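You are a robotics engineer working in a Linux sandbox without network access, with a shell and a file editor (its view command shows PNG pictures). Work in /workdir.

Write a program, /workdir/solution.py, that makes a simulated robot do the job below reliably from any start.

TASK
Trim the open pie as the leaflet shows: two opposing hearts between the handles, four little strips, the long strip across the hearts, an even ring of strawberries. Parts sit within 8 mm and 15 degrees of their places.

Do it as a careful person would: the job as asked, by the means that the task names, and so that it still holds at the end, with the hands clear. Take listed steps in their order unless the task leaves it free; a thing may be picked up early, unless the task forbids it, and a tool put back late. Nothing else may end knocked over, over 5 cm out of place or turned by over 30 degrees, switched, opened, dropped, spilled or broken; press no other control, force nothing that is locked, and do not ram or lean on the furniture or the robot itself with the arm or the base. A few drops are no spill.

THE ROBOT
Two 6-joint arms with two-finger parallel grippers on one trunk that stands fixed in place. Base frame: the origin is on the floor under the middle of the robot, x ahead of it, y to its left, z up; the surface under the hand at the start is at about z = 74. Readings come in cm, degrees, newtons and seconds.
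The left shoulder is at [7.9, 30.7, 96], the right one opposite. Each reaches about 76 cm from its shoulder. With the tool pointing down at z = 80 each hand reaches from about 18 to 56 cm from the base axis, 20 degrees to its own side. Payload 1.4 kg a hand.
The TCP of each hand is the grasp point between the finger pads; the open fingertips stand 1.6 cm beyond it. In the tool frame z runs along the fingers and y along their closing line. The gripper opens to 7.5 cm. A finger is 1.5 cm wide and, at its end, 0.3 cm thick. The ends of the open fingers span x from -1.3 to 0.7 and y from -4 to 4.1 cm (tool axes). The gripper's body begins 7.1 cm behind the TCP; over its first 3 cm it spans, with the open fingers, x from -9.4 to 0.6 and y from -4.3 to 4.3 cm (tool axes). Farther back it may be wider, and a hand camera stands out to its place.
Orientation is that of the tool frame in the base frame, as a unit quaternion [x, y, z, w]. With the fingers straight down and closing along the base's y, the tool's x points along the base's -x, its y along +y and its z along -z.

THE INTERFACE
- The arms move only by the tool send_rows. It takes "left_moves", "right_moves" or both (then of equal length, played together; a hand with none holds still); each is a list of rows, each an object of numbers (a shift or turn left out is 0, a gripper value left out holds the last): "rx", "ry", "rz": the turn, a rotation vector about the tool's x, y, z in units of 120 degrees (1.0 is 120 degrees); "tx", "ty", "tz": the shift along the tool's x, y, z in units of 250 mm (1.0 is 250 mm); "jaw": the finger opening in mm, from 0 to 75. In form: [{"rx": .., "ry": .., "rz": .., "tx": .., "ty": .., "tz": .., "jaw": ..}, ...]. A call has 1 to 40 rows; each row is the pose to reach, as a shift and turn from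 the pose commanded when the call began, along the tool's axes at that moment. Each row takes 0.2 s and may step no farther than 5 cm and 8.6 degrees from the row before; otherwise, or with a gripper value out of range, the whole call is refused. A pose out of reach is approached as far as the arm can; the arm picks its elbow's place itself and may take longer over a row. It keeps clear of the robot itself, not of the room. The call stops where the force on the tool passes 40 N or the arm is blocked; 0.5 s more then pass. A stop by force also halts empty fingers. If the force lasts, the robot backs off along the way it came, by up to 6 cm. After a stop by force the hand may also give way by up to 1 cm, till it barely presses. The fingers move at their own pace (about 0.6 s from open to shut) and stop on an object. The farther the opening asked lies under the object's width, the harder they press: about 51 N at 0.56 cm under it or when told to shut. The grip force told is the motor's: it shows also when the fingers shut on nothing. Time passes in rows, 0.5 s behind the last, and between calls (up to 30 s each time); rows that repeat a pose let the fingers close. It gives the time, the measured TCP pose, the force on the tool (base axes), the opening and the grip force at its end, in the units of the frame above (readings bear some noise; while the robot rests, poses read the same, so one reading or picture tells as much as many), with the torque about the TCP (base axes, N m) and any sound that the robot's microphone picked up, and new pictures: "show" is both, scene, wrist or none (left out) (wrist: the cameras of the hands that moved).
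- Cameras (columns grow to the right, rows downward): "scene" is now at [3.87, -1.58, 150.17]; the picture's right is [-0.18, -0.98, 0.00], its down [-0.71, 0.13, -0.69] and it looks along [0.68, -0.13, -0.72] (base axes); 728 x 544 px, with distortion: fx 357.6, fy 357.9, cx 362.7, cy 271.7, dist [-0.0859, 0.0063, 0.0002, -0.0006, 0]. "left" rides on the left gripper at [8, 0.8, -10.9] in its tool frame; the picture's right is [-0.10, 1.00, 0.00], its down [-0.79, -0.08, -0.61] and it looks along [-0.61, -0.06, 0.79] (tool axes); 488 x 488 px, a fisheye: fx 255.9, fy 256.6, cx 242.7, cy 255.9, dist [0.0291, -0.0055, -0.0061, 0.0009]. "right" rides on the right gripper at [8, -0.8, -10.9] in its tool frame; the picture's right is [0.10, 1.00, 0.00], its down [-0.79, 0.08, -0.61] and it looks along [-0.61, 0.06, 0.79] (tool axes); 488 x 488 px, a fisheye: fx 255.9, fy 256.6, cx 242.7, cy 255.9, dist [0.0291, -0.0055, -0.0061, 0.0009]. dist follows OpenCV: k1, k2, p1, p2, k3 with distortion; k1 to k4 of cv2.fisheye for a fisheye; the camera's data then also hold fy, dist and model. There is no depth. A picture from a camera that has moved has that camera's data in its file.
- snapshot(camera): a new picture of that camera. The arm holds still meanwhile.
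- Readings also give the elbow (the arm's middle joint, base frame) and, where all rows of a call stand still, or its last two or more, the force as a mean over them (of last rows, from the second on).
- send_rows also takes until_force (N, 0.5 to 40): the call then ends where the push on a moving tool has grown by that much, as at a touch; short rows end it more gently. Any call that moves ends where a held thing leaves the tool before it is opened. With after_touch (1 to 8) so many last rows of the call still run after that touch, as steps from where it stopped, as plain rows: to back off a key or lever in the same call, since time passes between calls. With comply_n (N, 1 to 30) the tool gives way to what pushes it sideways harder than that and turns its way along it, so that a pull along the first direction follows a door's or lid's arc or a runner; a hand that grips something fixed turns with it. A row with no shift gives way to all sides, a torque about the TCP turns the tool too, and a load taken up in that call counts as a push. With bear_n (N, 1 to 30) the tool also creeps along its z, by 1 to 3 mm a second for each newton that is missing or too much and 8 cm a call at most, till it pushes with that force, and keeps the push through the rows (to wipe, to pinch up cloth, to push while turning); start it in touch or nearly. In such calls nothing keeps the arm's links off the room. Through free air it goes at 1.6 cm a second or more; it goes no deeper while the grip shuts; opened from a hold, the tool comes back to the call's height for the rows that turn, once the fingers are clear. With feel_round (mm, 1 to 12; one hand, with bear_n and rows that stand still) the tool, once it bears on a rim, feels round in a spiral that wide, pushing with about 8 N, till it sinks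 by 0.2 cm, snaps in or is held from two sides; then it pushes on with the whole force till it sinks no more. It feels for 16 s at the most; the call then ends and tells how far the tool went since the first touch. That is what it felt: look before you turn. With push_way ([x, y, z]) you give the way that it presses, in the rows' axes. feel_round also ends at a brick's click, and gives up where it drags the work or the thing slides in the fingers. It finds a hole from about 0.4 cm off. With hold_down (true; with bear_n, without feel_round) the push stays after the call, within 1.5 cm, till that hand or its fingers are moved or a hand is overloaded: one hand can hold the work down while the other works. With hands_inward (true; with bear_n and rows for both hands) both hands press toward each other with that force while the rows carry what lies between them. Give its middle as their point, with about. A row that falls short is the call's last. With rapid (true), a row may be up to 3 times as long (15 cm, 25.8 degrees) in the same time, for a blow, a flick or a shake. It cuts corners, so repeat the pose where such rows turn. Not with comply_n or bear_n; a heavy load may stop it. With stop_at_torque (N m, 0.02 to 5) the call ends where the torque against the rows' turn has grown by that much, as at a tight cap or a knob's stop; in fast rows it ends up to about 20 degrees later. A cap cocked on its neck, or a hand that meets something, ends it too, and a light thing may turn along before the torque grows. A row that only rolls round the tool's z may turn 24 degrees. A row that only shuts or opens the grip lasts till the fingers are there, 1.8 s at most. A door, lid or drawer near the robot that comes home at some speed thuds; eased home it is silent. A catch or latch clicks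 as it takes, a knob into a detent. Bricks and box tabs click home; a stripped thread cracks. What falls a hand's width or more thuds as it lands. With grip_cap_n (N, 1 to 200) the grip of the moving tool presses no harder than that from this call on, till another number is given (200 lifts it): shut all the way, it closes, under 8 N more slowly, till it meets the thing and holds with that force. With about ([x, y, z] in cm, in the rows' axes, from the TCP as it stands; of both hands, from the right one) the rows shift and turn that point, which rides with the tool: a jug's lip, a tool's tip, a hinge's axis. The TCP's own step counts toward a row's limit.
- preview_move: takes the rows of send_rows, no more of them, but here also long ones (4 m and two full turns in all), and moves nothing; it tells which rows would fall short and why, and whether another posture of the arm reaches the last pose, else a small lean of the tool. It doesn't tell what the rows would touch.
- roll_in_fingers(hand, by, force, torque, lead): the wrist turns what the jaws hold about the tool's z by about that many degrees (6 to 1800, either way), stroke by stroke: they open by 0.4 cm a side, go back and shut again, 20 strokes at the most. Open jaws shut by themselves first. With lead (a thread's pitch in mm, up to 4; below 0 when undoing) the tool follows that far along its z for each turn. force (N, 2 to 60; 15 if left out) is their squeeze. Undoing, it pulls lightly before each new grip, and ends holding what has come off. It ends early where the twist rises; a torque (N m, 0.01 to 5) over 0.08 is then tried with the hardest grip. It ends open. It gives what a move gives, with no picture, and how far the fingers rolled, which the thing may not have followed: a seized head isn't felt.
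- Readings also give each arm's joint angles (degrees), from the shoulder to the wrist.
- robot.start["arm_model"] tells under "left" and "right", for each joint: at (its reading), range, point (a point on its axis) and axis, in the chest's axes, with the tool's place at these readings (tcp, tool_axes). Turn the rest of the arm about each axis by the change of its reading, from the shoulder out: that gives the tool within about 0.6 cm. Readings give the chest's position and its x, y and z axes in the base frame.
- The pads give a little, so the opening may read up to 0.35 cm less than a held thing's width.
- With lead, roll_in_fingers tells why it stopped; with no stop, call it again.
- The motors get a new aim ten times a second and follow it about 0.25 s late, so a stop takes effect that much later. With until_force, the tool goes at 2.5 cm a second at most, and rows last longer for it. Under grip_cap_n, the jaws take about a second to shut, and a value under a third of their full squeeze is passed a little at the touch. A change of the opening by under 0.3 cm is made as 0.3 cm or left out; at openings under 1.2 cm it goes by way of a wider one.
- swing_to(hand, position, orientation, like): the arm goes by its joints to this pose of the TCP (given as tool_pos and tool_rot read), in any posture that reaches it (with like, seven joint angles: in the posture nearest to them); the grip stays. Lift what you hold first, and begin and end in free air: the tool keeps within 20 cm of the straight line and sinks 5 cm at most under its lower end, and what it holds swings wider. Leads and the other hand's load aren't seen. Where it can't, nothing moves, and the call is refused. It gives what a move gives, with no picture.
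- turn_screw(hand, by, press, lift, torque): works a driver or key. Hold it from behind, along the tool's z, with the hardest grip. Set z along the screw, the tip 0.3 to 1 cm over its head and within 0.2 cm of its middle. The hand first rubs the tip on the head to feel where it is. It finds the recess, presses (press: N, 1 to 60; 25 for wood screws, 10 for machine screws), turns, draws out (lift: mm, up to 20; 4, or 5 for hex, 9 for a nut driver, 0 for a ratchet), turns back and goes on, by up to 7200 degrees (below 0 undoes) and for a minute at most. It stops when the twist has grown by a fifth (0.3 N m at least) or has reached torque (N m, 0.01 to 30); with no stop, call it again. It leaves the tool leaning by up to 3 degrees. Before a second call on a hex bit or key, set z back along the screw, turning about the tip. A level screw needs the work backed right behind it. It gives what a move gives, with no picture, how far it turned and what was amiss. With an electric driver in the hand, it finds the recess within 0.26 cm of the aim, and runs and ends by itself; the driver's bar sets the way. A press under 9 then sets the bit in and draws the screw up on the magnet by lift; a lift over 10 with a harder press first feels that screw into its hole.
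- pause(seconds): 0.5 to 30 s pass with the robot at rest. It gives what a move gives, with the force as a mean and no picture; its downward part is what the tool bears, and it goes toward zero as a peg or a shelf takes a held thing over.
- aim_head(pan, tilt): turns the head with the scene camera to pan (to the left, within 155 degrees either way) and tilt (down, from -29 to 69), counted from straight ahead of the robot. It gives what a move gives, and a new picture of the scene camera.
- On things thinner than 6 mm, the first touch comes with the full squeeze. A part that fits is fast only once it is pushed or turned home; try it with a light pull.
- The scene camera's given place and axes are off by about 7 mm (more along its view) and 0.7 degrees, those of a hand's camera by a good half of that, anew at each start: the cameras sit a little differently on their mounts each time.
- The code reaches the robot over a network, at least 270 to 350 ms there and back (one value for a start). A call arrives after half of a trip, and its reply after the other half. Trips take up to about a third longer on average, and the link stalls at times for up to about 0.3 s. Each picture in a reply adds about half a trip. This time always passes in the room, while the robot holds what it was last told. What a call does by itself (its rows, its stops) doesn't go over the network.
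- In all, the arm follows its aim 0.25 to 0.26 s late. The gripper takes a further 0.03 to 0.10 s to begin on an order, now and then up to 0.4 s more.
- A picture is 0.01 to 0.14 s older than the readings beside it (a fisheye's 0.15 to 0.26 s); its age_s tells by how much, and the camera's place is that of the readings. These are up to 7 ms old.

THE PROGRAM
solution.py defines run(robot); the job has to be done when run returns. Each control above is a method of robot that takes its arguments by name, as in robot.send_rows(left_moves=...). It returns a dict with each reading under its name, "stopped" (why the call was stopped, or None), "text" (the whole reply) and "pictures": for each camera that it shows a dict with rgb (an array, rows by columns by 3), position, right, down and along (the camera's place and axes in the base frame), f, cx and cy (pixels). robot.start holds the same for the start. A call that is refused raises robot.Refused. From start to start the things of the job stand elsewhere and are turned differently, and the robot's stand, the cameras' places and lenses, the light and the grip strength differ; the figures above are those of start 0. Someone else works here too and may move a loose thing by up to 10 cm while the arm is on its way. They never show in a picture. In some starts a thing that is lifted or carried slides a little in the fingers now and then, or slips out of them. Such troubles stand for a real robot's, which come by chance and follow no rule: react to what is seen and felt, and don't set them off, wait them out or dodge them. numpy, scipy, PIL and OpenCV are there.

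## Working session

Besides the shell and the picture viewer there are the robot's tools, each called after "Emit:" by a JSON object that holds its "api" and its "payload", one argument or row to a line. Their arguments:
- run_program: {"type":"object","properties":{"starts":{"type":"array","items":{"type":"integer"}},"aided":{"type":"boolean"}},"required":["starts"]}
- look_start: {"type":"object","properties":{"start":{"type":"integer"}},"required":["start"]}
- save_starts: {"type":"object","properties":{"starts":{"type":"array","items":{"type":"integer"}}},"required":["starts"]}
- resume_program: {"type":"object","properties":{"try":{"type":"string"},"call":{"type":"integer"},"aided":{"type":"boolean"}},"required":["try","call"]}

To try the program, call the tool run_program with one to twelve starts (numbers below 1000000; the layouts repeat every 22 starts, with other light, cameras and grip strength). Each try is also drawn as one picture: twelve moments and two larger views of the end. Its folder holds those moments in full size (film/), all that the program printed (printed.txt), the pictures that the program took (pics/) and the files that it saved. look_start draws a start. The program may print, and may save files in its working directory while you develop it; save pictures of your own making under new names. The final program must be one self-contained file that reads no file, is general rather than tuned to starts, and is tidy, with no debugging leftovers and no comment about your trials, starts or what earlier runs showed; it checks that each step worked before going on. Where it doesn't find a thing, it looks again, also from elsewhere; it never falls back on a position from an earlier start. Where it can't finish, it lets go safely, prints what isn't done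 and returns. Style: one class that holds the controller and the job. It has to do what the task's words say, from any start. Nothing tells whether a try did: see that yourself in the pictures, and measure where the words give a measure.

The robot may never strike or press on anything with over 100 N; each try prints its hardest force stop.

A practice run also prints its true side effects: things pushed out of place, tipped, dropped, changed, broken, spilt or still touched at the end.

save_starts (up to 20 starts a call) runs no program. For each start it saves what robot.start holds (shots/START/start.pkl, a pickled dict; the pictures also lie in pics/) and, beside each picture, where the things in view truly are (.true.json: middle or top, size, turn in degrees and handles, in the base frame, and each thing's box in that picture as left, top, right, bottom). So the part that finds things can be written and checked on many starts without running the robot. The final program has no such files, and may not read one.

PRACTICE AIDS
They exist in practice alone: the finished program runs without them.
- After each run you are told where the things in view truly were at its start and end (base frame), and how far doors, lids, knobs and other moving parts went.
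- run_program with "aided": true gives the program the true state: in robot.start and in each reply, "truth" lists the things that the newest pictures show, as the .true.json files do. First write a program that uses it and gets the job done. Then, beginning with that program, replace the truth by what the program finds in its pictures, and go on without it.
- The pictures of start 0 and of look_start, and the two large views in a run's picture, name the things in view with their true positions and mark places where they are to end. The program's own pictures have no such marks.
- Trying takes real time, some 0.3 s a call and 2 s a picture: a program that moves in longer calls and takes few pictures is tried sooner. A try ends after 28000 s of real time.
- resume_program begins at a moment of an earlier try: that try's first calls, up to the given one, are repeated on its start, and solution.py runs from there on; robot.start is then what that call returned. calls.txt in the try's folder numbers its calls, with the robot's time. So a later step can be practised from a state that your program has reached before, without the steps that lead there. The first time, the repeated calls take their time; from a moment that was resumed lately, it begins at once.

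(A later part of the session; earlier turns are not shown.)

```bash
cd /workdir; cat src/p2_see.py
```

```text
class PieTrimmer:
    def __init__(self, robot):
        self.robot, self.reading = robot, robot.start
        self.state, self.spread = np.zeros(0), np.zeros((0, 0))
        self.head = self.allot(HEAD_SPREAD)
        self.arms = {hand: self.new_arm(hand) for hand in HANDS}
        self.pie = self.new_thing("pie")
        self.parts = [self.new_thing(kind) for kind, *_ in DESIGN]
        self.tint, self.looks = {}, 0
        self.ground = np.full(MAP_SHAPE, TABLE, np.float32)
        self.table, self.clutter = np.ones(MAP_SHAPE, bool), np.zeros(MAP_SHAPE, bool)
        self.reserved = np.zeros(MAP_SHAPE, bool)

    # ---- What is known: the filter's state ----

    def allot(self, spread):
        slots = np.arange(len(spread)) + len(self.state)
        self.state = np.r_[self.state, np.zeros(len(spread))]
        self.spread = np.pad(self.spread, (0, len(spread)))
        self.spread[slots, slots] = np.square(spread)
        return slots

    def new_arm(self, hand):
        q = self.joints(hand)
        mount = inverse(shift(arm_base(hand)) @ forward(q)) @ self.told_pose(self.reading["pictures"][hand])
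        arm = Record(slots=self.allot(ARM_SPREAD), mount=mount, last_look=q, lean=0.0, command=q, in_step=False,
                     lag=FRICTION_LAG.copy(), sag=np.zeros(6), parked=False, held=None)
        self.state[arm.slots[SLACK]] = BACKLASH
        return arm

    def new_thing(self, kind):
        return Record(kind=kind, slots=self.allot(np.zeros(6)), origin=None, hand=None, seen=-1, lost=True,
                      place=None, setbacks=0)

    def joints(self, hand):
        angles, side = self.reading[hand + "_joint angles"], SIDE[hand]
        return np.array([-side * angles[0], angles[1], angles[3] - ELBOW_KINK, angles[4] + ELBOW_KINK,
                         -side * (angles[5] - 90), -side * angles[6]])

    def jaw(self, hand):
        return self.reading[hand + "_gripper_width"]

    def arm_errors(self, hand, state):
        """Where the arm's base truly is, and by how much its joints truly differ from their readings."""
        arm = self.arms[hand]
        errors = state[..., arm.slots]
        offset = errors[..., OFFSET] + errors[..., LOCAL]
        offset[..., 0] -= errors[..., SLACK] * arm.lean
        return shift(arm_base(hand)) @ rigid(errors[..., STAND]), offset

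    def tool_pose(self, hand, q=None, state=None):
        base, offset = self.arm_errors(hand, self.state if state is None else state)
        return base @ forward((self.joints(hand) if q is None else q) + offset)

    def joints_for(self, hand, pose):
        base, offset = self.arm_errors(hand, self.state)
        return backward(inverse(base) @ pose) - offset

    @staticmethod
    def told_pose(picture):
        pose = shift(picture["position"])
        left, _, right = np.linalg.svd(np.transpose([picture[axis] for axis in ("right", "down", "along")]))
        pose[:3, :3] = left @ right
        return pose

    def camera_pose(self, view, state=None):
        state = self.state if state is None else state
        if view.camera == "scene":
            return self.told_pose(view.lens) @ rigid(state[..., self.head])
        arm = self.arms[view.camera]
        return self.tool_pose(view.camera, state=state) @ arm.mount @ rigid(state[..., arm.slots[MOUNT]])

    def local_pose(self, thing, state=None):
        """A thing's pose in the room, or in the hand that holds it."""
        if thing.kind == "fingers":
            return thing.origin
        error = rigid((self.state if state is None else state)[..., thing.slots])
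        pose = error @ thing.origin
        pose[..., :3, 3] = error[..., :3, 3] + thing.origin[:3, 3]
        return pose

    def pose(self, thing, state=None):
        pose = self.local_pose(thing, state)
        return self.tool_pose(thing.hand, state=state) @ pose if thing.hand else pose

    def position(self, thing):
        return self.pose(thing)[:3, 3]

    def suppose(self, thing, pose, spread, hand=None):
        """Forget where the thing was, and take it to be about here."""
        thing.origin, thing.hand = pose, hand
        self.state[thing.slots] = self.spread[thing.slots] = self.spread[:, thing.slots] = 0
        self.spread[thing.slots, thing.slots] = np.square(spread)

    def suppose_resting(self, thing, spot, yaw, lying=False, spread=(1.5, 30.0)):
        floor, doubt = self.floor_under(thing, spot)
        pose = resting_pose(thing.kind, spot, floor, yaw, LYING_TILT * lying)
        rock = 0.02 if thing is self.pie else 0.3 + 10 * doubt
        spin = 0.0 if thing.kind == "berry" and not lying else spread[1]
        self.suppose(thing, pose, [spread[0], spread[0], doubt, rock, rock, spin])

    def floor_under(self, thing, spot):
        """The height of what a thing at this spot rests on, and how sure that is."""
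        if thing is self.pie:
            return TABLE, 0.02
        if self.on_pie(spot):
            under = [other for other in self.resting() if other is not thing and other.kind == "heart"
                     and thing.kind == "long strip" and length(self.position(other)[:2] - spot[:2]) < 5]
            return FILLING + PASTRY_THICKNESS * bool(under), 0.08
        around = self.ground[cells(spot[:2] + circle(1.5, 8))]
        if np.ptp(around) == 0:
            return float(around[0]), 0.04
        return (TABLE + BOARD) / 2, 0.4

    def on_pie(self, spot):
        return self.pie.origin is not None and length(spot[:2] - self.position(self.pie)[:2]) < 12.0

    def resting(self):
        return [part for part in self.parts if part.origin is not None and not part.hand]

    def is_lying(self, thing):
        return self.pose(thing)[Z, Z] < 0.8

    def yaw(self, thing, pose=None):
        pose = self.pose(thing) if pose is None else pose
        return bearing(pose[:3, Z] if thing.kind == "berry" and pose[Z, Z] < 0.8 else pose[:3, X])

    # ---- Seeing ----

    def make_view(self, camera, picture):
        """Turn a picture into colour fields, and mark what the hand itself hides."""
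        view = Record(camera=camera, lens=picture)
        image = cv2.GaussianBlur(np.asarray(picture["rgb"], np.float32), (0, 0), 0.8)
        view.hidden = np.ones(image.shape[:2], np.uint8)
        view.hidden[4:-4, 4:-4] = 0
        if camera != "scene":
            rows, columns = np.indices(view.hidden.shape)
            view.hidden[np.hypot(columns - picture["cx"], rows - picture["cy"]) > 1.08 * picture["f"]] = 1
        if camera not in self.tint:
            pixels = self.pixels(view, np.c_[(*combinations(np.arange(28, 76), np.arange(-70, 40)),
                                              np.full(48 * 110, TABLE))])
            colours = sample(image, pixels)[:, 0]
            grey = colours[(colours.min(1) > 50) & (np.ptp(colours, axis=1) < 0.22 * colours.max(1))]
            self.tint[camera] = np.median(grey / grey.mean(1, keepdims=True), 0) if len(grey) else np.ones(3)
        view.image = image / self.tint[camera].astype(np.float32)
        red, green, blue = np.moveaxis(view.image, -1, 0)
        redness = (red - green) / (red + green + 8)
        cream = np.clip(((green - blue) / (green + blue + 30) - 0.2 * np.maximum(redness, 0)) / 0.085, 0, 1)
        view.fields = {"red": np.clip(redness / 0.45, 0, 1), "cream": cream,
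                       "filling": np.clip((redness - 0.12) / 0.4, 0, 1),
                       "blue": np.clip((blue - red) / (blue + red + 20) / 0.065, 0, 1),
                       "dark": -np.log(red + 12) / 0.7, "bright": np.log(red + 12) / 0.3}
        return view

    def pixels(self, view, points):
        return project(view.lens, apply(inverse(self.camera_pose(view)), points))

    def hide_hand(self, view):
        jaw, tool = self.jaw(view.camera), self.tool_pose(view.camera)
        for solid in (*fingers(FINGER_END, jaw), *fingers(FINGER_ROOT, jaw), PALM, MOTOR):
            fill_hull(view.hidden, self.pixels(view, apply(tool, solid)), 1, rim=3)

    def silhouettes(self, view, things, rim):
        mask = np.zeros_like(view.hidden)
        into_camera = inverse(self.camera_pose(view))
        for thing in things:
            points = apply(into_camera @ self.pose(thing), SHAPES[thing.kind])
            if unit(points.mean(0))[Z] > 0.1:
                fill_hull(mask, project(view.lens, points), 1, rim)
        return mask

    def edges_of(self, view, thing, eye):
        """The outlines of a thing that can be followed: points, normals, colour field and model error."""
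        if thing.kind == "pie":
            return [(*filling_outline(eye), "filling", 0.08), (*handles_outline(eye), "blue", 0.06)]
        if thing.kind == "fingers":
            pairs = [outline(finger, eye, 70) for finger in fingers(FINGER_END, self.jaw(view.camera))]
            return [(points[points[:, Z] > -0.5], normals[points[:, Z] > -0.5], "dark", 0.03)
                    for points, normals in pairs]
        field = "cream" if thing.kind != "berry" else "red"
        return [(*outline(SHAPES[thing.kind], eye, 40), field, 0.03)]

    def fit(self, view, thing):
        """Pull a thing's outline onto the edges in a view. Gives the filter's update and how well it fits."""
        camera_slots = self.head if view.camera == "scene" else self.arms[view.camera].slots
        slots = np.r_[camera_slots, thing.slots]
        prior = self.spread[np.ix_(slots, slots)]
        nudges = np.zeros((len(slots) + 1, len(self.state)))
        nudges[np.arange(len(slots)) + 1, slots] = 1e-3
        others = [other for other in self.parts if other is not thing and not other.lost]
        covered = self.silhouettes(view, others, 2) | view.hidden
        behind_pie = covered | self.silhouettes(view, [self.pie] * (thing is not self.pie and not self.pie.lost), 2)
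        change, reach, focal = np.zeros(len(slots)), None, view.lens["f"]
        result = Record(shown=0.0, misfit=1.0, surprise=0.0, gain=None)
        for rounds_left in range(12, 0, -1):
            states = self.state + nudges
            states[:, slots] += change
            poses = self.pose(thing, states)
            relative = inverse(self.camera_pose(view, states)) @ poses
            if unit(relative[0, :3, 3])[Z] < 0.2:
                return result
            found, total, shown = [], 0, 0
            for points, normals, field, error in self.edges_of(view, thing, inverse(relative[0])[:3, 3]):
                if not len(points):
                    continue
                seen_at = apply(relative, points)
                normals = normals @ relative[0, :3, :3].T
                pixels = project(view.lens, seen_at[0])
                across = unit(project(view.lens, seen_at[0] + 0.01 * normals) - pixels)
                scale = focal / length(seen_at[0])
                slope = 1e3 * np.einsum("nkj,kj->kn", seen_at[1:] - seen_at[0], normals) * scale[:, None]
                if reach is None:
                    reach = np.clip(2 + 2.5 * np.sqrt(np.sum(slope @ prior * slope, 1).mean()), 4, 70)
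                offset, good = find_edges(view.fields[field], pixels, across, reach)
                low = apply(poses[0], points)[:, Z] < FILLING - 0.5
                free = [np.where(low, sample(behind_pie, at, 1)[:, 0], sample(covered, at, 1)[:, 0]) == 0
                        for at in (pixels, pixels + offset[:, None] * across)]
                total, shown = total + len(points), shown + free[0].sum()
                miss = np.sum(rays(view.lens, pixels + offset[:, None] * across) * normals, 1) * focal
                found.append(np.c_[miss, np.hypot(0.3, error * scale), slope][good & free[0] & free[1]])
            found = np.vstack(found)
            result.shown = shown / total
            if len(found) < 8:
                return Record(shown=result.shown, misfit=1.0, surprise=0.0, gain=None)
            miss, noise, slope = found[:, 0], found[:, 1], found[:, 2:]
            weight = 1 / (1 + (miss / np.maximum(reach / 2, 2 * noise)) ** 2) ** 2 / noise ** 2
            weight *= min(1.0, (30 if thing is self.pie else 12) / shown)
            weights = np.diag(weight) - np.outer(weight, weight) / (weight.sum() + 4.0)
            information = slope.T @ weights @ slope
            solver = np.linalg.inv(np.eye(len(slots)) + information @ prior)
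            gain = solver @ slope.T @ weights @ (miss + slope @ change)
            step, change = slope @ (prior @ gain - change), prior @ gain
            if reach <= 3 and (abs(step).max() < 0.3 or rounds_left == 1):
                break
            reach = max(3.0, min(0.65 * reach, 3.0 * 1.6 ** (rounds_left - 3)))
        miss = miss - step
        miss -= np.clip(np.median(miss), -1, 1)
        result.misfit = (np.minimum((miss / (3 * noise)) ** 2, 1).sum() + shown - len(miss)) / shown
        result.surprise, result.slots = gain @ prior @ gain, slots
        result.gain, result.shrink = gain, solver @ information
        return result

    def accept(self, thing, fit):
        link = self.spread[:, fit.slots]
        self.state += link @ fit.gain
        self.spread -= link @ fit.shrink @ link.T
        self.spread = (self.spread + self.spread.T) / 2
        thing.seen, thing.lost = self.looks, False

    def try_guess(self, view, thing, guess):
        self.suppose_resting(thing, *guess, spread=(2.0, 12.0) if thing is self.pie else (0.6, 25.0))
        return self.fit(view, thing)

    def best_guess(self, view, thing, spot):
        """The resting pose (spot, yaw, lying) near a spot in which a thing fits a view best, and its misfit."""
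        if thing.kind == "berry":
            guesses = [(spot, 0.0, False)] + [(spot, yaw, True) for yaw in range(0, 360, 45)]
        else:
            count = {"heart": 10, "little strip": 5, "long strip": 12, "pie": 12}[thing.kind]
            guesses = [(spot, yaw, False) for yaw in np.arange(count) * SYMMETRY[thing.kind] / count]
        before, scores = (self.state.copy(), self.spread.copy(), thing.origin), []
        for guess in guesses:
            fit = self.try_guess(view, thing, guess)
            scores.append(fit.misfit + 0.04 * guess[2] + (fit.shown < 0.45))
        self.state, self.spread, thing.origin = before
        return Record(guess=guesses[np.argmin(scores)], misfit=min(scores))

    def adopt(self, view, thing, guess):
        before = None if thing.origin is None else self.pose(thing)
        fit = self.try_guess(view, thing, guess)
        if fit.gain is not None:
            self.accept(thing, fit)
        if thing is self.pie and before is not None:
            self.take_along(before)

    def take_along(self, before):
        """The pie has moved from this pose, and with it all that lies on it."""
        after = min(alike("pie", self.pose(self.pie)), key=lambda pose: -pose[:3, X] @ before[:3, X])
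        self.pie.origin = self.pie.origin @ inverse(self.pose(self.pie)) @ after
        for part in self.resting():
            if length(self.position(part)[:2] - before[:2, 3]) < 12.0:
                self.suppose(part, after @ inverse(before) @ self.pose(part), [0.3, 0.3, 0.08, 1.0, 1.0, 2.0])

    def follow(self, view, thing):
        """Check a thing at the place where it is believed to be."""
        fit = self.fit(view, thing)
        good = fit.shown > 0.3 and fit.misfit < 0.4 and fit.surprise < 25
        near = length(self.position(thing) - self.camera_pose(view)[:3, 3]) < 36
        if near and fit.shown > 0.6 and (not good or thing.kind == "berry" and fit.misfit > 0.12):
            best = self.best_guess(view, thing, self.position(thing))
            if best.misfit < (0.6 * fit.misfit if good else 0.3) and not self.is_taken(thing, best.guess[0]):
                return self.adopt(view, thing, best.guess)
        if good:
            self.accept(thing, fit)
        elif fit.shown > 0.6 and (near or view.camera == "scene"):
            thing.lost = True

    def follow_held(self, view, hand):
        """See how the thing sits in the fingers; it may have slid."""
        held = self.arms[hand].held
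        for spread, misfit in ((SEATED, 0.25), (SLID, 0.3)):
            self.suppose(held.thing, held.seat, spread, hand)
            fit = self.fit(view, held.thing)
            if fit.misfit < misfit and fit.surprise < 12:
                self.accept(held.thing, fit)
                held.seat = self.local_pose(held.thing) if spread is SLID else held.seat
                return
        self.suppose(held.thing, held.seat, SEATED, hand)

    def is_taken(self, thing, spot):
        return any(other is not thing and other.kind == thing.kind and not other.lost
                   and length(self.position(other)[:2] - spot[:2]) < 1.5 for other in self.resting())

    def candidates(self, view, kind):
        """Spots where a patch of the kind's colour and size shows that no known thing accounts for."""
        known = [thing for thing in self.parts if not thing.lost]
        known += [self.pie] * (kind == "berry" and not self.pie.lost)
        mask = view.fields["red" if kind in ("berry", "pie") else "cream"] > 0.55
        mask = (mask & (view.hidden == 0) & (self.silhouettes(view, known * (kind != "pie"), 2) == 0))
        mask = cv2.morphologyEx(mask.astype(np.uint8), cv2.MORPH_OPEN, disc(1))
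        mask = cv2.morphologyEx(mask, cv2.MORPH_CLOSE, disc(1))
        count, labels, stats, middles = cv2.connectedComponentsWithStats(mask)
        least, most = {"heart": (7, 26), "little strip": (2, 9), "long strip": (6, 22),
                       "berry": (2.5, 24), "pie": (100, 480)}[kind]
        camera, spots = self.camera_pose(view), []
        for label in np.flatnonzero(stats[1:, cv2.CC_STAT_AREA] > 15) + 1:
            pixels = middles[label][None]
            if kind == "berry":
                depth = ndimage.gaussian_filter(ndimage.distance_transform_edt(labels == label), 1.0)
                tops = (depth == ndimage.maximum_filter(depth, 5)) & (depth > 0.7 * depth.max())
                pixels = np.argwhere(tops)[:4, ::-1]
            for ray in rays(view.lens, pixels) @ camera[:3, :3].T:
                if ray[Z] > -0.2:
                    continue
                upper, lower = (camera[:3, 3] + ray * (height - camera[Z, 3]) / ray[Z]
                                for height in (FILLING + 0.4, BOARD + (0.9 if kind == "berry" else 0.4)))
                spot = upper if kind == "pie" or self.on_pie(upper) else lower
                area = stats[label, cv2.CC_STAT_AREA] * (length(spot - camera[:3, 3]) / view.lens["f"]) ** 2
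                within_reach = min(length((spot - arm_base(hand))[:2]) for hand in HANDS) < 81
                if least < area < most and within_reach and self.table[cells(spot)] and not self.clutter[cells(spot)]:
                    spots.append(spot)
        return spots

    def discover(self, view, kind):
        """Give the lost things of a kind the unexplained patches that fit best."""
        lost = [thing for thing in (self.pie, *self.parts) if thing.kind == kind and thing.lost and not thing.hand]
        finds = [self.best_guess(view, lost[0], spot) for spot in (self.candidates(view, kind) if lost else [])]
        for find in sorted(finds, key=lambda find: find.misfit):
            spot = find.guess[0]
            lost.sort(key=lambda thing: 15 if thing.origin is None else length(self.position(thing) - spot))
            if lost and find.misfit < 0.35 and not self.is_taken(lost[0], spot):
                self.adopt(view, lost.pop(0), find.guess)

    def study(self, view):
        """Bring everything that is known up to date with a view."""
        self.looks += 1
        if view.camera != "scene":
            arm, q = self.arms[view.camera], self.joints(view.camera)
            kept, slots = 0.93 * np.exp(-length(q - arm.last_look) / 50), arm.slots[LOCAL]
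            arm.last_look = q
            self.state[slots] *= kept
            self.spread[slots] *= kept
            self.spread[:, slots] *= kept
            self.spread[slots, slots] += (1 - kept ** 2) * LOCAL_SPREAD ** 2
            if not arm.held:
                tips = Record(kind="fingers", slots=np.zeros(0, int), origin=np.eye(4), hand=view.camera)
                fit = self.fit(view, tips)
                if fit.misfit < 0.4:
                    self.accept(tips, fit)
            self.hide_hand(view)
            if arm.held:
                self.follow_held(view, view.camera)
        if self.pie.origin is not None:
            self.follow(view, self.pie)
        self.discover(view, "pie")
        middle = self.camera_pose(view)[:3, 3]
        for thing in sorted(self.resting(), key=lambda part: length(self.position(part) - middle)):
            self.follow(view, thing)
        for kind in ("long strip", "heart", "little strip", "berry"):
            self.discover(view, kind)

    def map_table(self, view):
        """Map the table's top, the two boards on it, and whatever else stands there."""
        rows, columns = np.indices(MAP_SHAPE).reshape(2, -1)
        points = np.c_[np.c_[rows, columns] * CELL + MAP_CORNER, np.full(len(rows), (TABLE + BOARD) / 2)]
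        pixels = self.pixels(view, points).reshape(MAP_SHAPE + (2,))
        image = np.log(cv2.GaussianBlur(view.image, (0, 0), 1.2) + 10)
        rough = np.hypot(cv2.Sobel(image, -1, 1, 0), cv2.Sobel(image, -1, 0, 1)).max(2) / 8
        plain = (rough < 0.022) & (np.ptp(image, axis=2) < 0.17) & (view.hidden == 0)
        self.ground[:], accounted = TABLE, np.zeros(MAP_SHAPE, np.uint8)
        for field, is_red in ((plain, False), (view.fields["red"] > 0.6, True)):
            mask = cv2.morphologyEx(sample(field.astype(np.uint8), pixels), cv2.MORPH_OPEN, disc(2 if is_red else 6))
            _, labels, stats, _ = cv2.connectedComponentsWithStats(mask, connectivity=4)
            areas = stats[1:, cv2.CC_STAT_AREA] * CELL ** 2
            for label in np.argsort(-areas)[:np.sum(areas > 200)] + 1:
                patch = np.argwhere(labels == label)[:, ::-1].astype(np.int32)
                middle, sides, angle = cv2.minAreaRect(patch)
                if not is_red and label == np.argmax(areas) + 1:
                    table = np.zeros(MAP_SHAPE, np.uint8)
                    fill_hull(table, patch, 1)
                    self.table, accounted = table > 0, accounted | (labels == label)
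                elif max(sides) * CELL < 30 and self.table[int(middle[1]), int(middle[0])]:
                    fill_hull(accounted, patch, 1, rim=int(6 / CELL) if is_red else int(2 / CELL))
                    if cv2.contourArea(cv2.convexHull(patch)) > 0.87 * np.prod(sides):
                        rim = 0.0 if is_red else 1.4 / CELL
                        fill_hull(self.ground, cv2.boxPoints((middle, np.add(sides, rim), angle)), BOARD)
        unknown = (self.table & (accounted == 0)).astype(np.uint8)
        self.clutter = cv2.morphologyEx(unknown, cv2.MORPH_OPEN, disc(5.5 / CELL)) > 0
```

```bash
cd /workdir; cat src/p3_move.py src/p4_plan.py
```

```text
    # ---- Moving ----

    def call(self, control, **arguments):
        """Use one of the robot's controls, and keep its readings."""
        before = {hand: self.joints(hand)[0] for hand in HANDS}
        self.reading = getattr(self.robot, control)(**arguments)
        for hand, arm in self.arms.items():
            arm.lean = np.clip(arm.lean + (self.joints(hand)[0] - before[hand]) / BACKLASH, -1, 1)

    def swing(self, hand, q):
        """Go by the robot's own means. After that it is known which pose the next rows count from."""
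        pose = shift(arm_base(hand)) @ forward(q)
        self.call("swing_to", hand=hand, position=pose[:3, 3].tolist(),
                  orientation=Rotation.from_matrix(pose[:3, :3]).as_quat().tolist())
        self.arms[hand].command, self.arms[hand].in_step = q, not self.reading["stopped"]

    def with_lead(self, hand, path, push):
        """What to ask of the joints so that they follow a path in spite of their friction and of a push
        that the tool is to exert. Also gives the way in which each joint moves last, if it clearly does."""
        arm, steps = self.arms[hand], np.diff(path, axis=0)
        ways = np.sign(steps) * (abs(steps) > 0.002) * (np.ptp(path, axis=0) > 0.08)
        ways[0] = ways[1]
        levers = (forward(path[-1] + np.eye(6))[:, :3, 3] - forward(path[-1])[:3, 3]) * np.degrees(0.01)
        middle = arm.sag + levers @ push / STIFFNESS
        lead, last, asked = arm.command - path[0], np.zeros(6), []
        for q, way in zip(path[1:], ways):
            last = np.where(way == 0, last, way)
            wanted = np.where(last == 0, np.clip(lead, middle - arm.lag, middle + arm.lag), middle + last * arm.lag)
            lead = lead + np.clip(wanted - lead, -0.75, 0.75)
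            asked.append(q + lead)
        return np.array(asked), last * (last * (path[-1] - path[len(path) // 2]) > 0.1)

    def send(self, paths, jaw=None, look=False, pace=1.0, pushes=None):
        """Lead the arms along paths of joint readings, easing in and out."""
        paths = {hand: np.vstack([self.joints(hand), path]) for hand, path in paths.items()}
        steps = np.array([unrigid(inverse(forward(path[:-1])) @ forward(path[1:])) for path in paths.values()])
        effort = np.maximum(length(steps[..., :3]) / 2.8, length(steps[..., 3:]) / 5.8).max(0) / pace
        run = np.r_[0, np.cumsum(effort + 1e-6)]
        legs = int(run[-1] / 20) + 1
        count = int(run[-1] / legs) + 3
        speed = np.r_[0, 0, np.minimum(np.minimum(np.arange(count), np.arange(count)[::-1]) + 1, 3), 0]
        for leg in range(legs):
            pictured = look and leg == legs - 1
            at = (leg + np.cumsum(np.r_[speed, [0] * pictured]) / speed.sum()) * run[-1] / legs
            moves, asked, ways = {}, {}, {}
            for hand, path in paths.items():
                part = np.transpose([np.interp(at, run, joint) for joint in path.T])
                asked[hand], ways[hand] = self.with_lead(hand, part, pushes[hand] if pushes else np.zeros(3))
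                rows = unrigid(inverse(forward(self.arms[hand].command)) @ forward(asked[hand])) / ROW_UNITS
                grip = {} if jaw is None else {"jaw": 10.0 * jaw}
                moves[hand + "_moves"] = [dict(zip(ROW_KEYS, row.tolist()), **grip) for row in rows]
            self.call("send_rows", **moves, show="wrist" if pictured else "none")
            for hand in paths:
                self.note_arrival(hand, asked[hand][-1], ways[hand] * (pushes is None))
            if self.reading["stopped"]:
                raise Trouble(self.reading["stopped"])
        for hand in paths if look else ():
            self.study(self.make_view(hand, self.reading["pictures"][hand]))

    def note_arrival(self, hand, asked, way):
        """Keep track of the commanded pose, and learn how far the joints trail it."""
        arm, q = self.arms[hand], self.joints(hand)
        arm.command, arm.parked = asked, False
        if self.reading["stopped"]:
            arm.command, arm.in_step = q, False
        elif q[2] > 20:
            error = np.clip(asked - q - arm.sag - way * arm.lag, -0.4, 0.4) * (way != 0)
            arm.sag += 0.2 * error
            arm.lag = np.clip(arm.lag + 0.1 * error * way, 0.5 * FRICTION_LAG, 2.5 * FRICTION_LAG)

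    def set_jaw(self, hand, jaw):
        rows = {hand + "_moves": [{"jaw": 10.0 * jaw}] * 3}
        self.call("send_rows", **rows, grip_cap_n=GRIP_FORCE, show="none")

    def line(self, hand, pose):
        """The joints' path for a straight move to a pose."""
        start, parts = self.tool_pose(hand), np.linspace(0, 1, 9)[1:, None]
        path = self.joints_for(hand, start @ rigid(parts * unrigid(inverse(start) @ pose)))
        swivel = path[-1, 0] - self.joints(hand)[0]
        path[:, 0] += parts[:, 0] * BACKLASH * (np.sign(swivel) - self.arms[hand].lean) * (abs(swivel) > 0.08)
        return np.clip(path, JOINT_LOW - 2, JOINT_HIGH + 2)

    def reach(self, hand, pose, **options):
        self.send({hand: self.line(hand, pose)}, pace=0.5, **options)

    def settle(self, hand, pose):
        """Go straight to a pose, and make up for what the joints fall short by."""
        for within in (0.18, 0.2, 0.25, 0.3):
            self.reach(hand, pose)
            if length(self.tool_pose(hand)[:3, 3] - pose[:3, 3]) < within:
                break

    def come_down(self, hand, target, above):
        """Stop just above a pose until the hand's camera confirms the aim, then go down to it."""
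        for _ in range(3):
            self.reach(hand, raised(target(), above), look=True)
            if length(self.tool_pose(hand)[:2, 3] - target()[:2, 3]) < 0.4:
                break
        self.settle(hand, target())

    def rise(self, hand, **options):
        self.reach(hand, raised(self.tool_pose(hand), HOVER), **options)

    def travel(self, hand, q, **options):
        """Go to other joint readings, in an arc that is high enough to clear what lies between."""
        arm = self.arms[hand]
        if not arm.in_step:
            self.swing(hand, self.joints(hand))
        points = np.vstack(hand_points(max(self.jaw(hand), options.get("jaw", 0.0))))
        if arm.held:
            points = np.vstack([points, apply(arm.held.seat, SHAPES[arm.held.thing.kind])])
        heights, parts = self.heights()[-1], np.linspace(0, 1, 25)[1:, None]
        straight = self.joints(hand) + parts * (q - self.joints(hand))
        arc = np.minimum(1.5 * np.sin(np.pi * parts), 1) * [0, -1, 0, 0, 0, 0]

        def risk(lift):
            room = clearance(apply(self.tool_pose(hand, straight + lift * arc), points), heights)
            return np.sum(np.maximum(2.0 - room, 0) ** 2) + 0.3 * lift

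        self.send({hand: straight + min((0, 2, 4, 7, 10, 14, 19, 25), key=risk) * arc}, **options)

    def park(self, hands=HANDS):
        for hand in hands:
            arm, q = self.arms[hand], PARKED * [SIDE[hand], 1, 1, 1, 1, 1]
            if self.looks == 0:
                self.swing(hand, q)
            elif not arm.parked:
                self.travel(hand, q)
            arm.parked = True

    def make_way_for(self, hand):
        self.park(other for other in HANDS if other != hand)

    # ---- Looking about ----

    def survey(self, pan, tilt):
        self.park()
        self.call("aim_head", pan=pan, tilt=tilt)
        self.spread[self.head, self.head] += (0.15 * HEAD_SPREAD) ** 2
        view = self.make_view("scene", self.reading["pictures"]["scene"])
        self.study(view)
        return view

    def look_at(self, hand, spot, twist=0.0):
        """Take a close picture of a spot from a safe height."""
        aside, tilt, distance = combinations([0, -20, 20, -45, 45], np.arange(-20, 55, 7), [10, 13, 16, 20, 25, 32, 40])
        heading = bearing(spot - arm_base(hand)) + twist + aside
        tools = shift(spot) @ hand_turn(heading, tilt) @ shift(np.c_[0 * tilt - 1.5, 0 * tilt, -distance])
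        costs = self.awkwardness(hand, tools) + distance / 8 + abs(aside) / 40
        costs[clearance(apply(tools, np.vstack(hand_points(4.0))), np.maximum(self.heights()[-1], CRUST)) < 4] = np.inf
        if np.isfinite(costs.min()):
            self.make_way_for(hand)
            self.travel(hand, self.joints_for(hand, tools[np.argmin(costs)]), jaw=5.0, look=True)

    def nearer_hand(self, spot):
        return min(HANDS, key=lambda hand: length(spot - arm_base(hand)))

    def search(self, kind):
        """Look for lost things: where they were last, then from the head, then all over the table."""
        def missing():
            return [thing for thing in (self.pie, *self.parts) if thing.kind == kind and thing.lost]

        for spot in [self.position(thing) for thing in missing() if thing.origin is not None][:2]:
            self.look_at(self.nearer_hand(spot), spot)
        for aim in HEAD_AIMS:
            if missing():
                self.survey(*aim)
        for y, x in zip(*combinations(np.arange(-60.0, 45.0, 20.0), [42.0, 62.0])):
            spot = np.array([x, y, BOARD])
            if missing() and self.table[cells(spot)]:
                self.look_at(self.nearer_hand(spot), spot)

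    def get_bearings(self):
        """Map the table, and let each hand's camera see the things from several sides to learn its errors."""
        self.park()
        self.call("aim_head", pan=HEAD_AIMS[0][0], tilt=HEAD_AIMS[0][1])
        view = self.make_view("scene", self.reading["pictures"]["scene"])
        self.map_table(view)
        self.study(view)
        if self.pie.lost:
            self.search("pie")
        if self.pie.lost:
            raise Trouble("the pie was not found")
        for hand in HANDS:
            spots = [self.position(self.pie) + [0, 0, FILLING - TABLE]]
            others = [self.position(part) for part in self.resting() if self.nearer_hand(self.position(part)) == hand]
            for twist in (0.0, 45.0, -45.0, 0.0, 30.0):
                self.look_at(hand, spots[-1], twist)
                spots.append(max(others + spots[:1], key=lambda spot: length(spot - np.array(spots)).min()))
        self.map_table(self.survey(*HEAD_AIMS[0]))

    # ---- Planning ----

    def heights(self, without=(), only=None):
        """Maps of how high things stand, each grown by one of the MARGINS."""
        heights = np.where(self.clutter, np.float32(CLUTTER), self.ground) if only is None else 0 * self.ground
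        if only is None and self.pie.origin is not None:
            pie = self.pose(self.pie)
            for shape, top in ((HANDLE_SHAPES[0], HANDLE), (HANDLE_SHAPES[1], HANDLE), (SHAPES["pie"], CRUST),
                               (revolved([(0.0, 11.4)], 48), CRUST - 0.4), (revolved([(0.0, 11.0)], 48), FILLING)):
                draw(heights, apply(pie, shape), top)
        parts = [part for part in (self.resting() if only is None else only) if part not in without and not part.lost]
        for points in sorted((apply(self.pose(part), SHAPES[part.kind]) for part in parts), key=lambda p: p[:, Z].max()):
            draw(heights, points, points[:, Z].max())
        return [cv2.dilate(heights, disc(margin / CELL)) for margin in MARGINS]

    def awkwardness(self, hand, tools):
        """A cost for each tool pose, from the joints' nearness to their ends; infinite if out of reach."""
        q = self.joints_for(hand, tools)
        room = np.minimum(q - JOINT_LOW, JOINT_HIGH - q)
        room[..., 2] = np.minimum(room[..., 2], q[..., 2] + self.arm_errors(hand, self.state)[1][2] - STRAIGHTEST - 0.1)
        tilt = np.degrees(np.arccos(np.clip(-tools[..., Z, Z], -1, 1)))
        costs = 1.5 * np.sum(np.maximum(1 - room / JOINT_COMFORT, 0) ** 2, -1) + (tilt / 45) ** 2 + (q[..., 5] / 180) ** 2
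        return np.where(room.min(-1) > 0, costs, np.inf)

    def pose_costs(self, hand, tools, jaw, maps):
        """How hard it is for the hand to come down to each of these poses; infinite where it can't."""
        costs = self.awkwardness(hand, tools)
        able = np.isfinite(costs)
        if able.any():
            ends, body = (apply(tools[able], points) for points in hand_points(jaw))
            blocked = (clearance(ends, maps[0]) < -0.1) | (clearance(body, maps[2]) < 0.25)
            tight = (0.7 * (clearance(ends, maps[1]) < -0.1) + 0.2 * (clearance(ends, maps[2]) < -0.1)
                     + np.maximum(1.5 - clearance(body, maps[2]), 0))
            above = self.awkwardness(hand, raised(tools[able], HOVER))
            costs[able] = np.where(blocked, np.inf, np.maximum(costs[able], above) + tight)
        return costs

    def hold_costs(self, hand, holds, poses, maps):
        """The cost of each hold for each of a thing's poses."""
        return np.array([hold.cost + self.pose_costs(hand, poses @ hold.tool, hold.jaw, maps) for hold in holds])

    def free_spots(self, thing, lean):
        """Poses in which a thing could be put down for a while: by spot, by turn, and all those alike."""
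        taken = self.heights(without=[thing])[0] > BOARD + 0.1
        edges = cv2.morphologyEx(self.ground, cv2.MORPH_GRADIENT, disc(1)) > 0
        room = CELL * ndimage.distance_transform_edt(self.table & ~taken & ~self.reserved)
        level = CELL * ndimage.distance_transform_edt(~edges)
        size = length(SHAPES[thing.kind][:, :2]).max()
        spots = np.c_[tuple(combinations(np.arange(31.0, 62.0, 3.5), np.arange(-58.0, 45.0, 3.5)))]
        spots = spots[(room[cells(spots)] > size + 2.8) & (level[cells(spots)] > size + 1.0)]
        spots = spots[np.argsort(length(spots - self.position(thing)[:2]))][::len(spots) // 60 + 1]
        yaws = np.arange(0, 360 if lean else SYMMETRY[thing.kind], 15.0)
        poses = np.array([resting_pose(thing.kind, spot, self.ground[cells(spot)], yaws, lean) for spot in spots])
        poses = poses.reshape(-1, 4, 4)
        return poses[:, None] if lean else alike(thing.kind, poses)

    def plan(self, thing, goals, relay=False):
        """The best move that brings a thing to one of the goals or, with relay, to a spot on the way there."""
        lying = thing.kind == "berry" and self.is_lying(thing)
        holds, maps = holds_for(thing.kind, lying), self.heights(without=[thing])
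        starts, ends = alike(thing.kind, self.pose(thing)), goals[None]
        take = {hand: self.hold_costs(hand, holds, starts, maps) for hand in HANDS}
        if relay:
            ends = self.free_spots(thing, LYING_TILT * lying)
        put = {hand: np.full((len(holds),) + ends.shape[:2], np.inf) for hand in HANDS}
        onward = np.full(len(ends), np.inf if relay else 0.0)
        for hand in HANDS if ends.size and goals.size else ():
            finish = self.hold_costs(hand, holds, goals, maps).min(1) if relay else np.full(len(holds), np.inf)
            useful = np.flatnonzero(np.isfinite(np.minimum(take[hand].min(1), finish)))
            if len(useful):
                put[hand][useful] = self.hold_costs(hand, [holds[k] for k in useful], ends, maps)
            onward = np.minimum(onward, (put[hand].min(2) + finish[:, None]).min(0) + RELAY_COST)
        best, carry = None, 0.015 * length(ends[..., :3, 3] - self.position(thing))
        for hand in HANDS if ends.size else ():
            costs = take[hand].min(1)[:, None, None] + put[hand] + onward[:, None] + carry
            k, end, like = np.unravel_index(np.argmin(costs), costs.shape)
            if np.isfinite(costs[k, end, like]) and (best is None or costs[k, end, like] < best.cost):
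                best = Record(thing=thing, hand=hand, hold=holds[k], start=starts[np.argmin(take[hand][k])],
                              goal=ends[end, like], cost=costs[k, end, like] + thing.setbacks)
        return best

    def best_move(self, things, goals_of):
        """The easiest move that brings one of the things to its goals, or nearer to them."""
        moves = [self.plan(thing, goals_of(thing)) for thing in things]
        cheapest = min((move.cost for move in moves if move), default=np.inf)
        for thing in sorted(things, key=lambda thing: thing.setbacks) if cheapest > RELAY_COST + 2 else ():
            moves.append(self.plan(thing, goals_of(thing), relay=True))
            if moves[-1]:
                break
        return min(filter(None, moves), key=lambda move: move.cost, default=None)

    def move_aside(self, things):
        """The easiest move that takes one of the things to a free spot."""
        def spots(thing):
            return self.free_spots(thing, LYING_TILT * (thing.kind == "berry" and self.is_lying(thing))).reshape(-1, 4, 4)

        moves = (self.plan(thing, spots(thing)) for thing in sorted(things, key=lambda thing: thing.setbacks))
        return next(filter(None, moves), None)
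```

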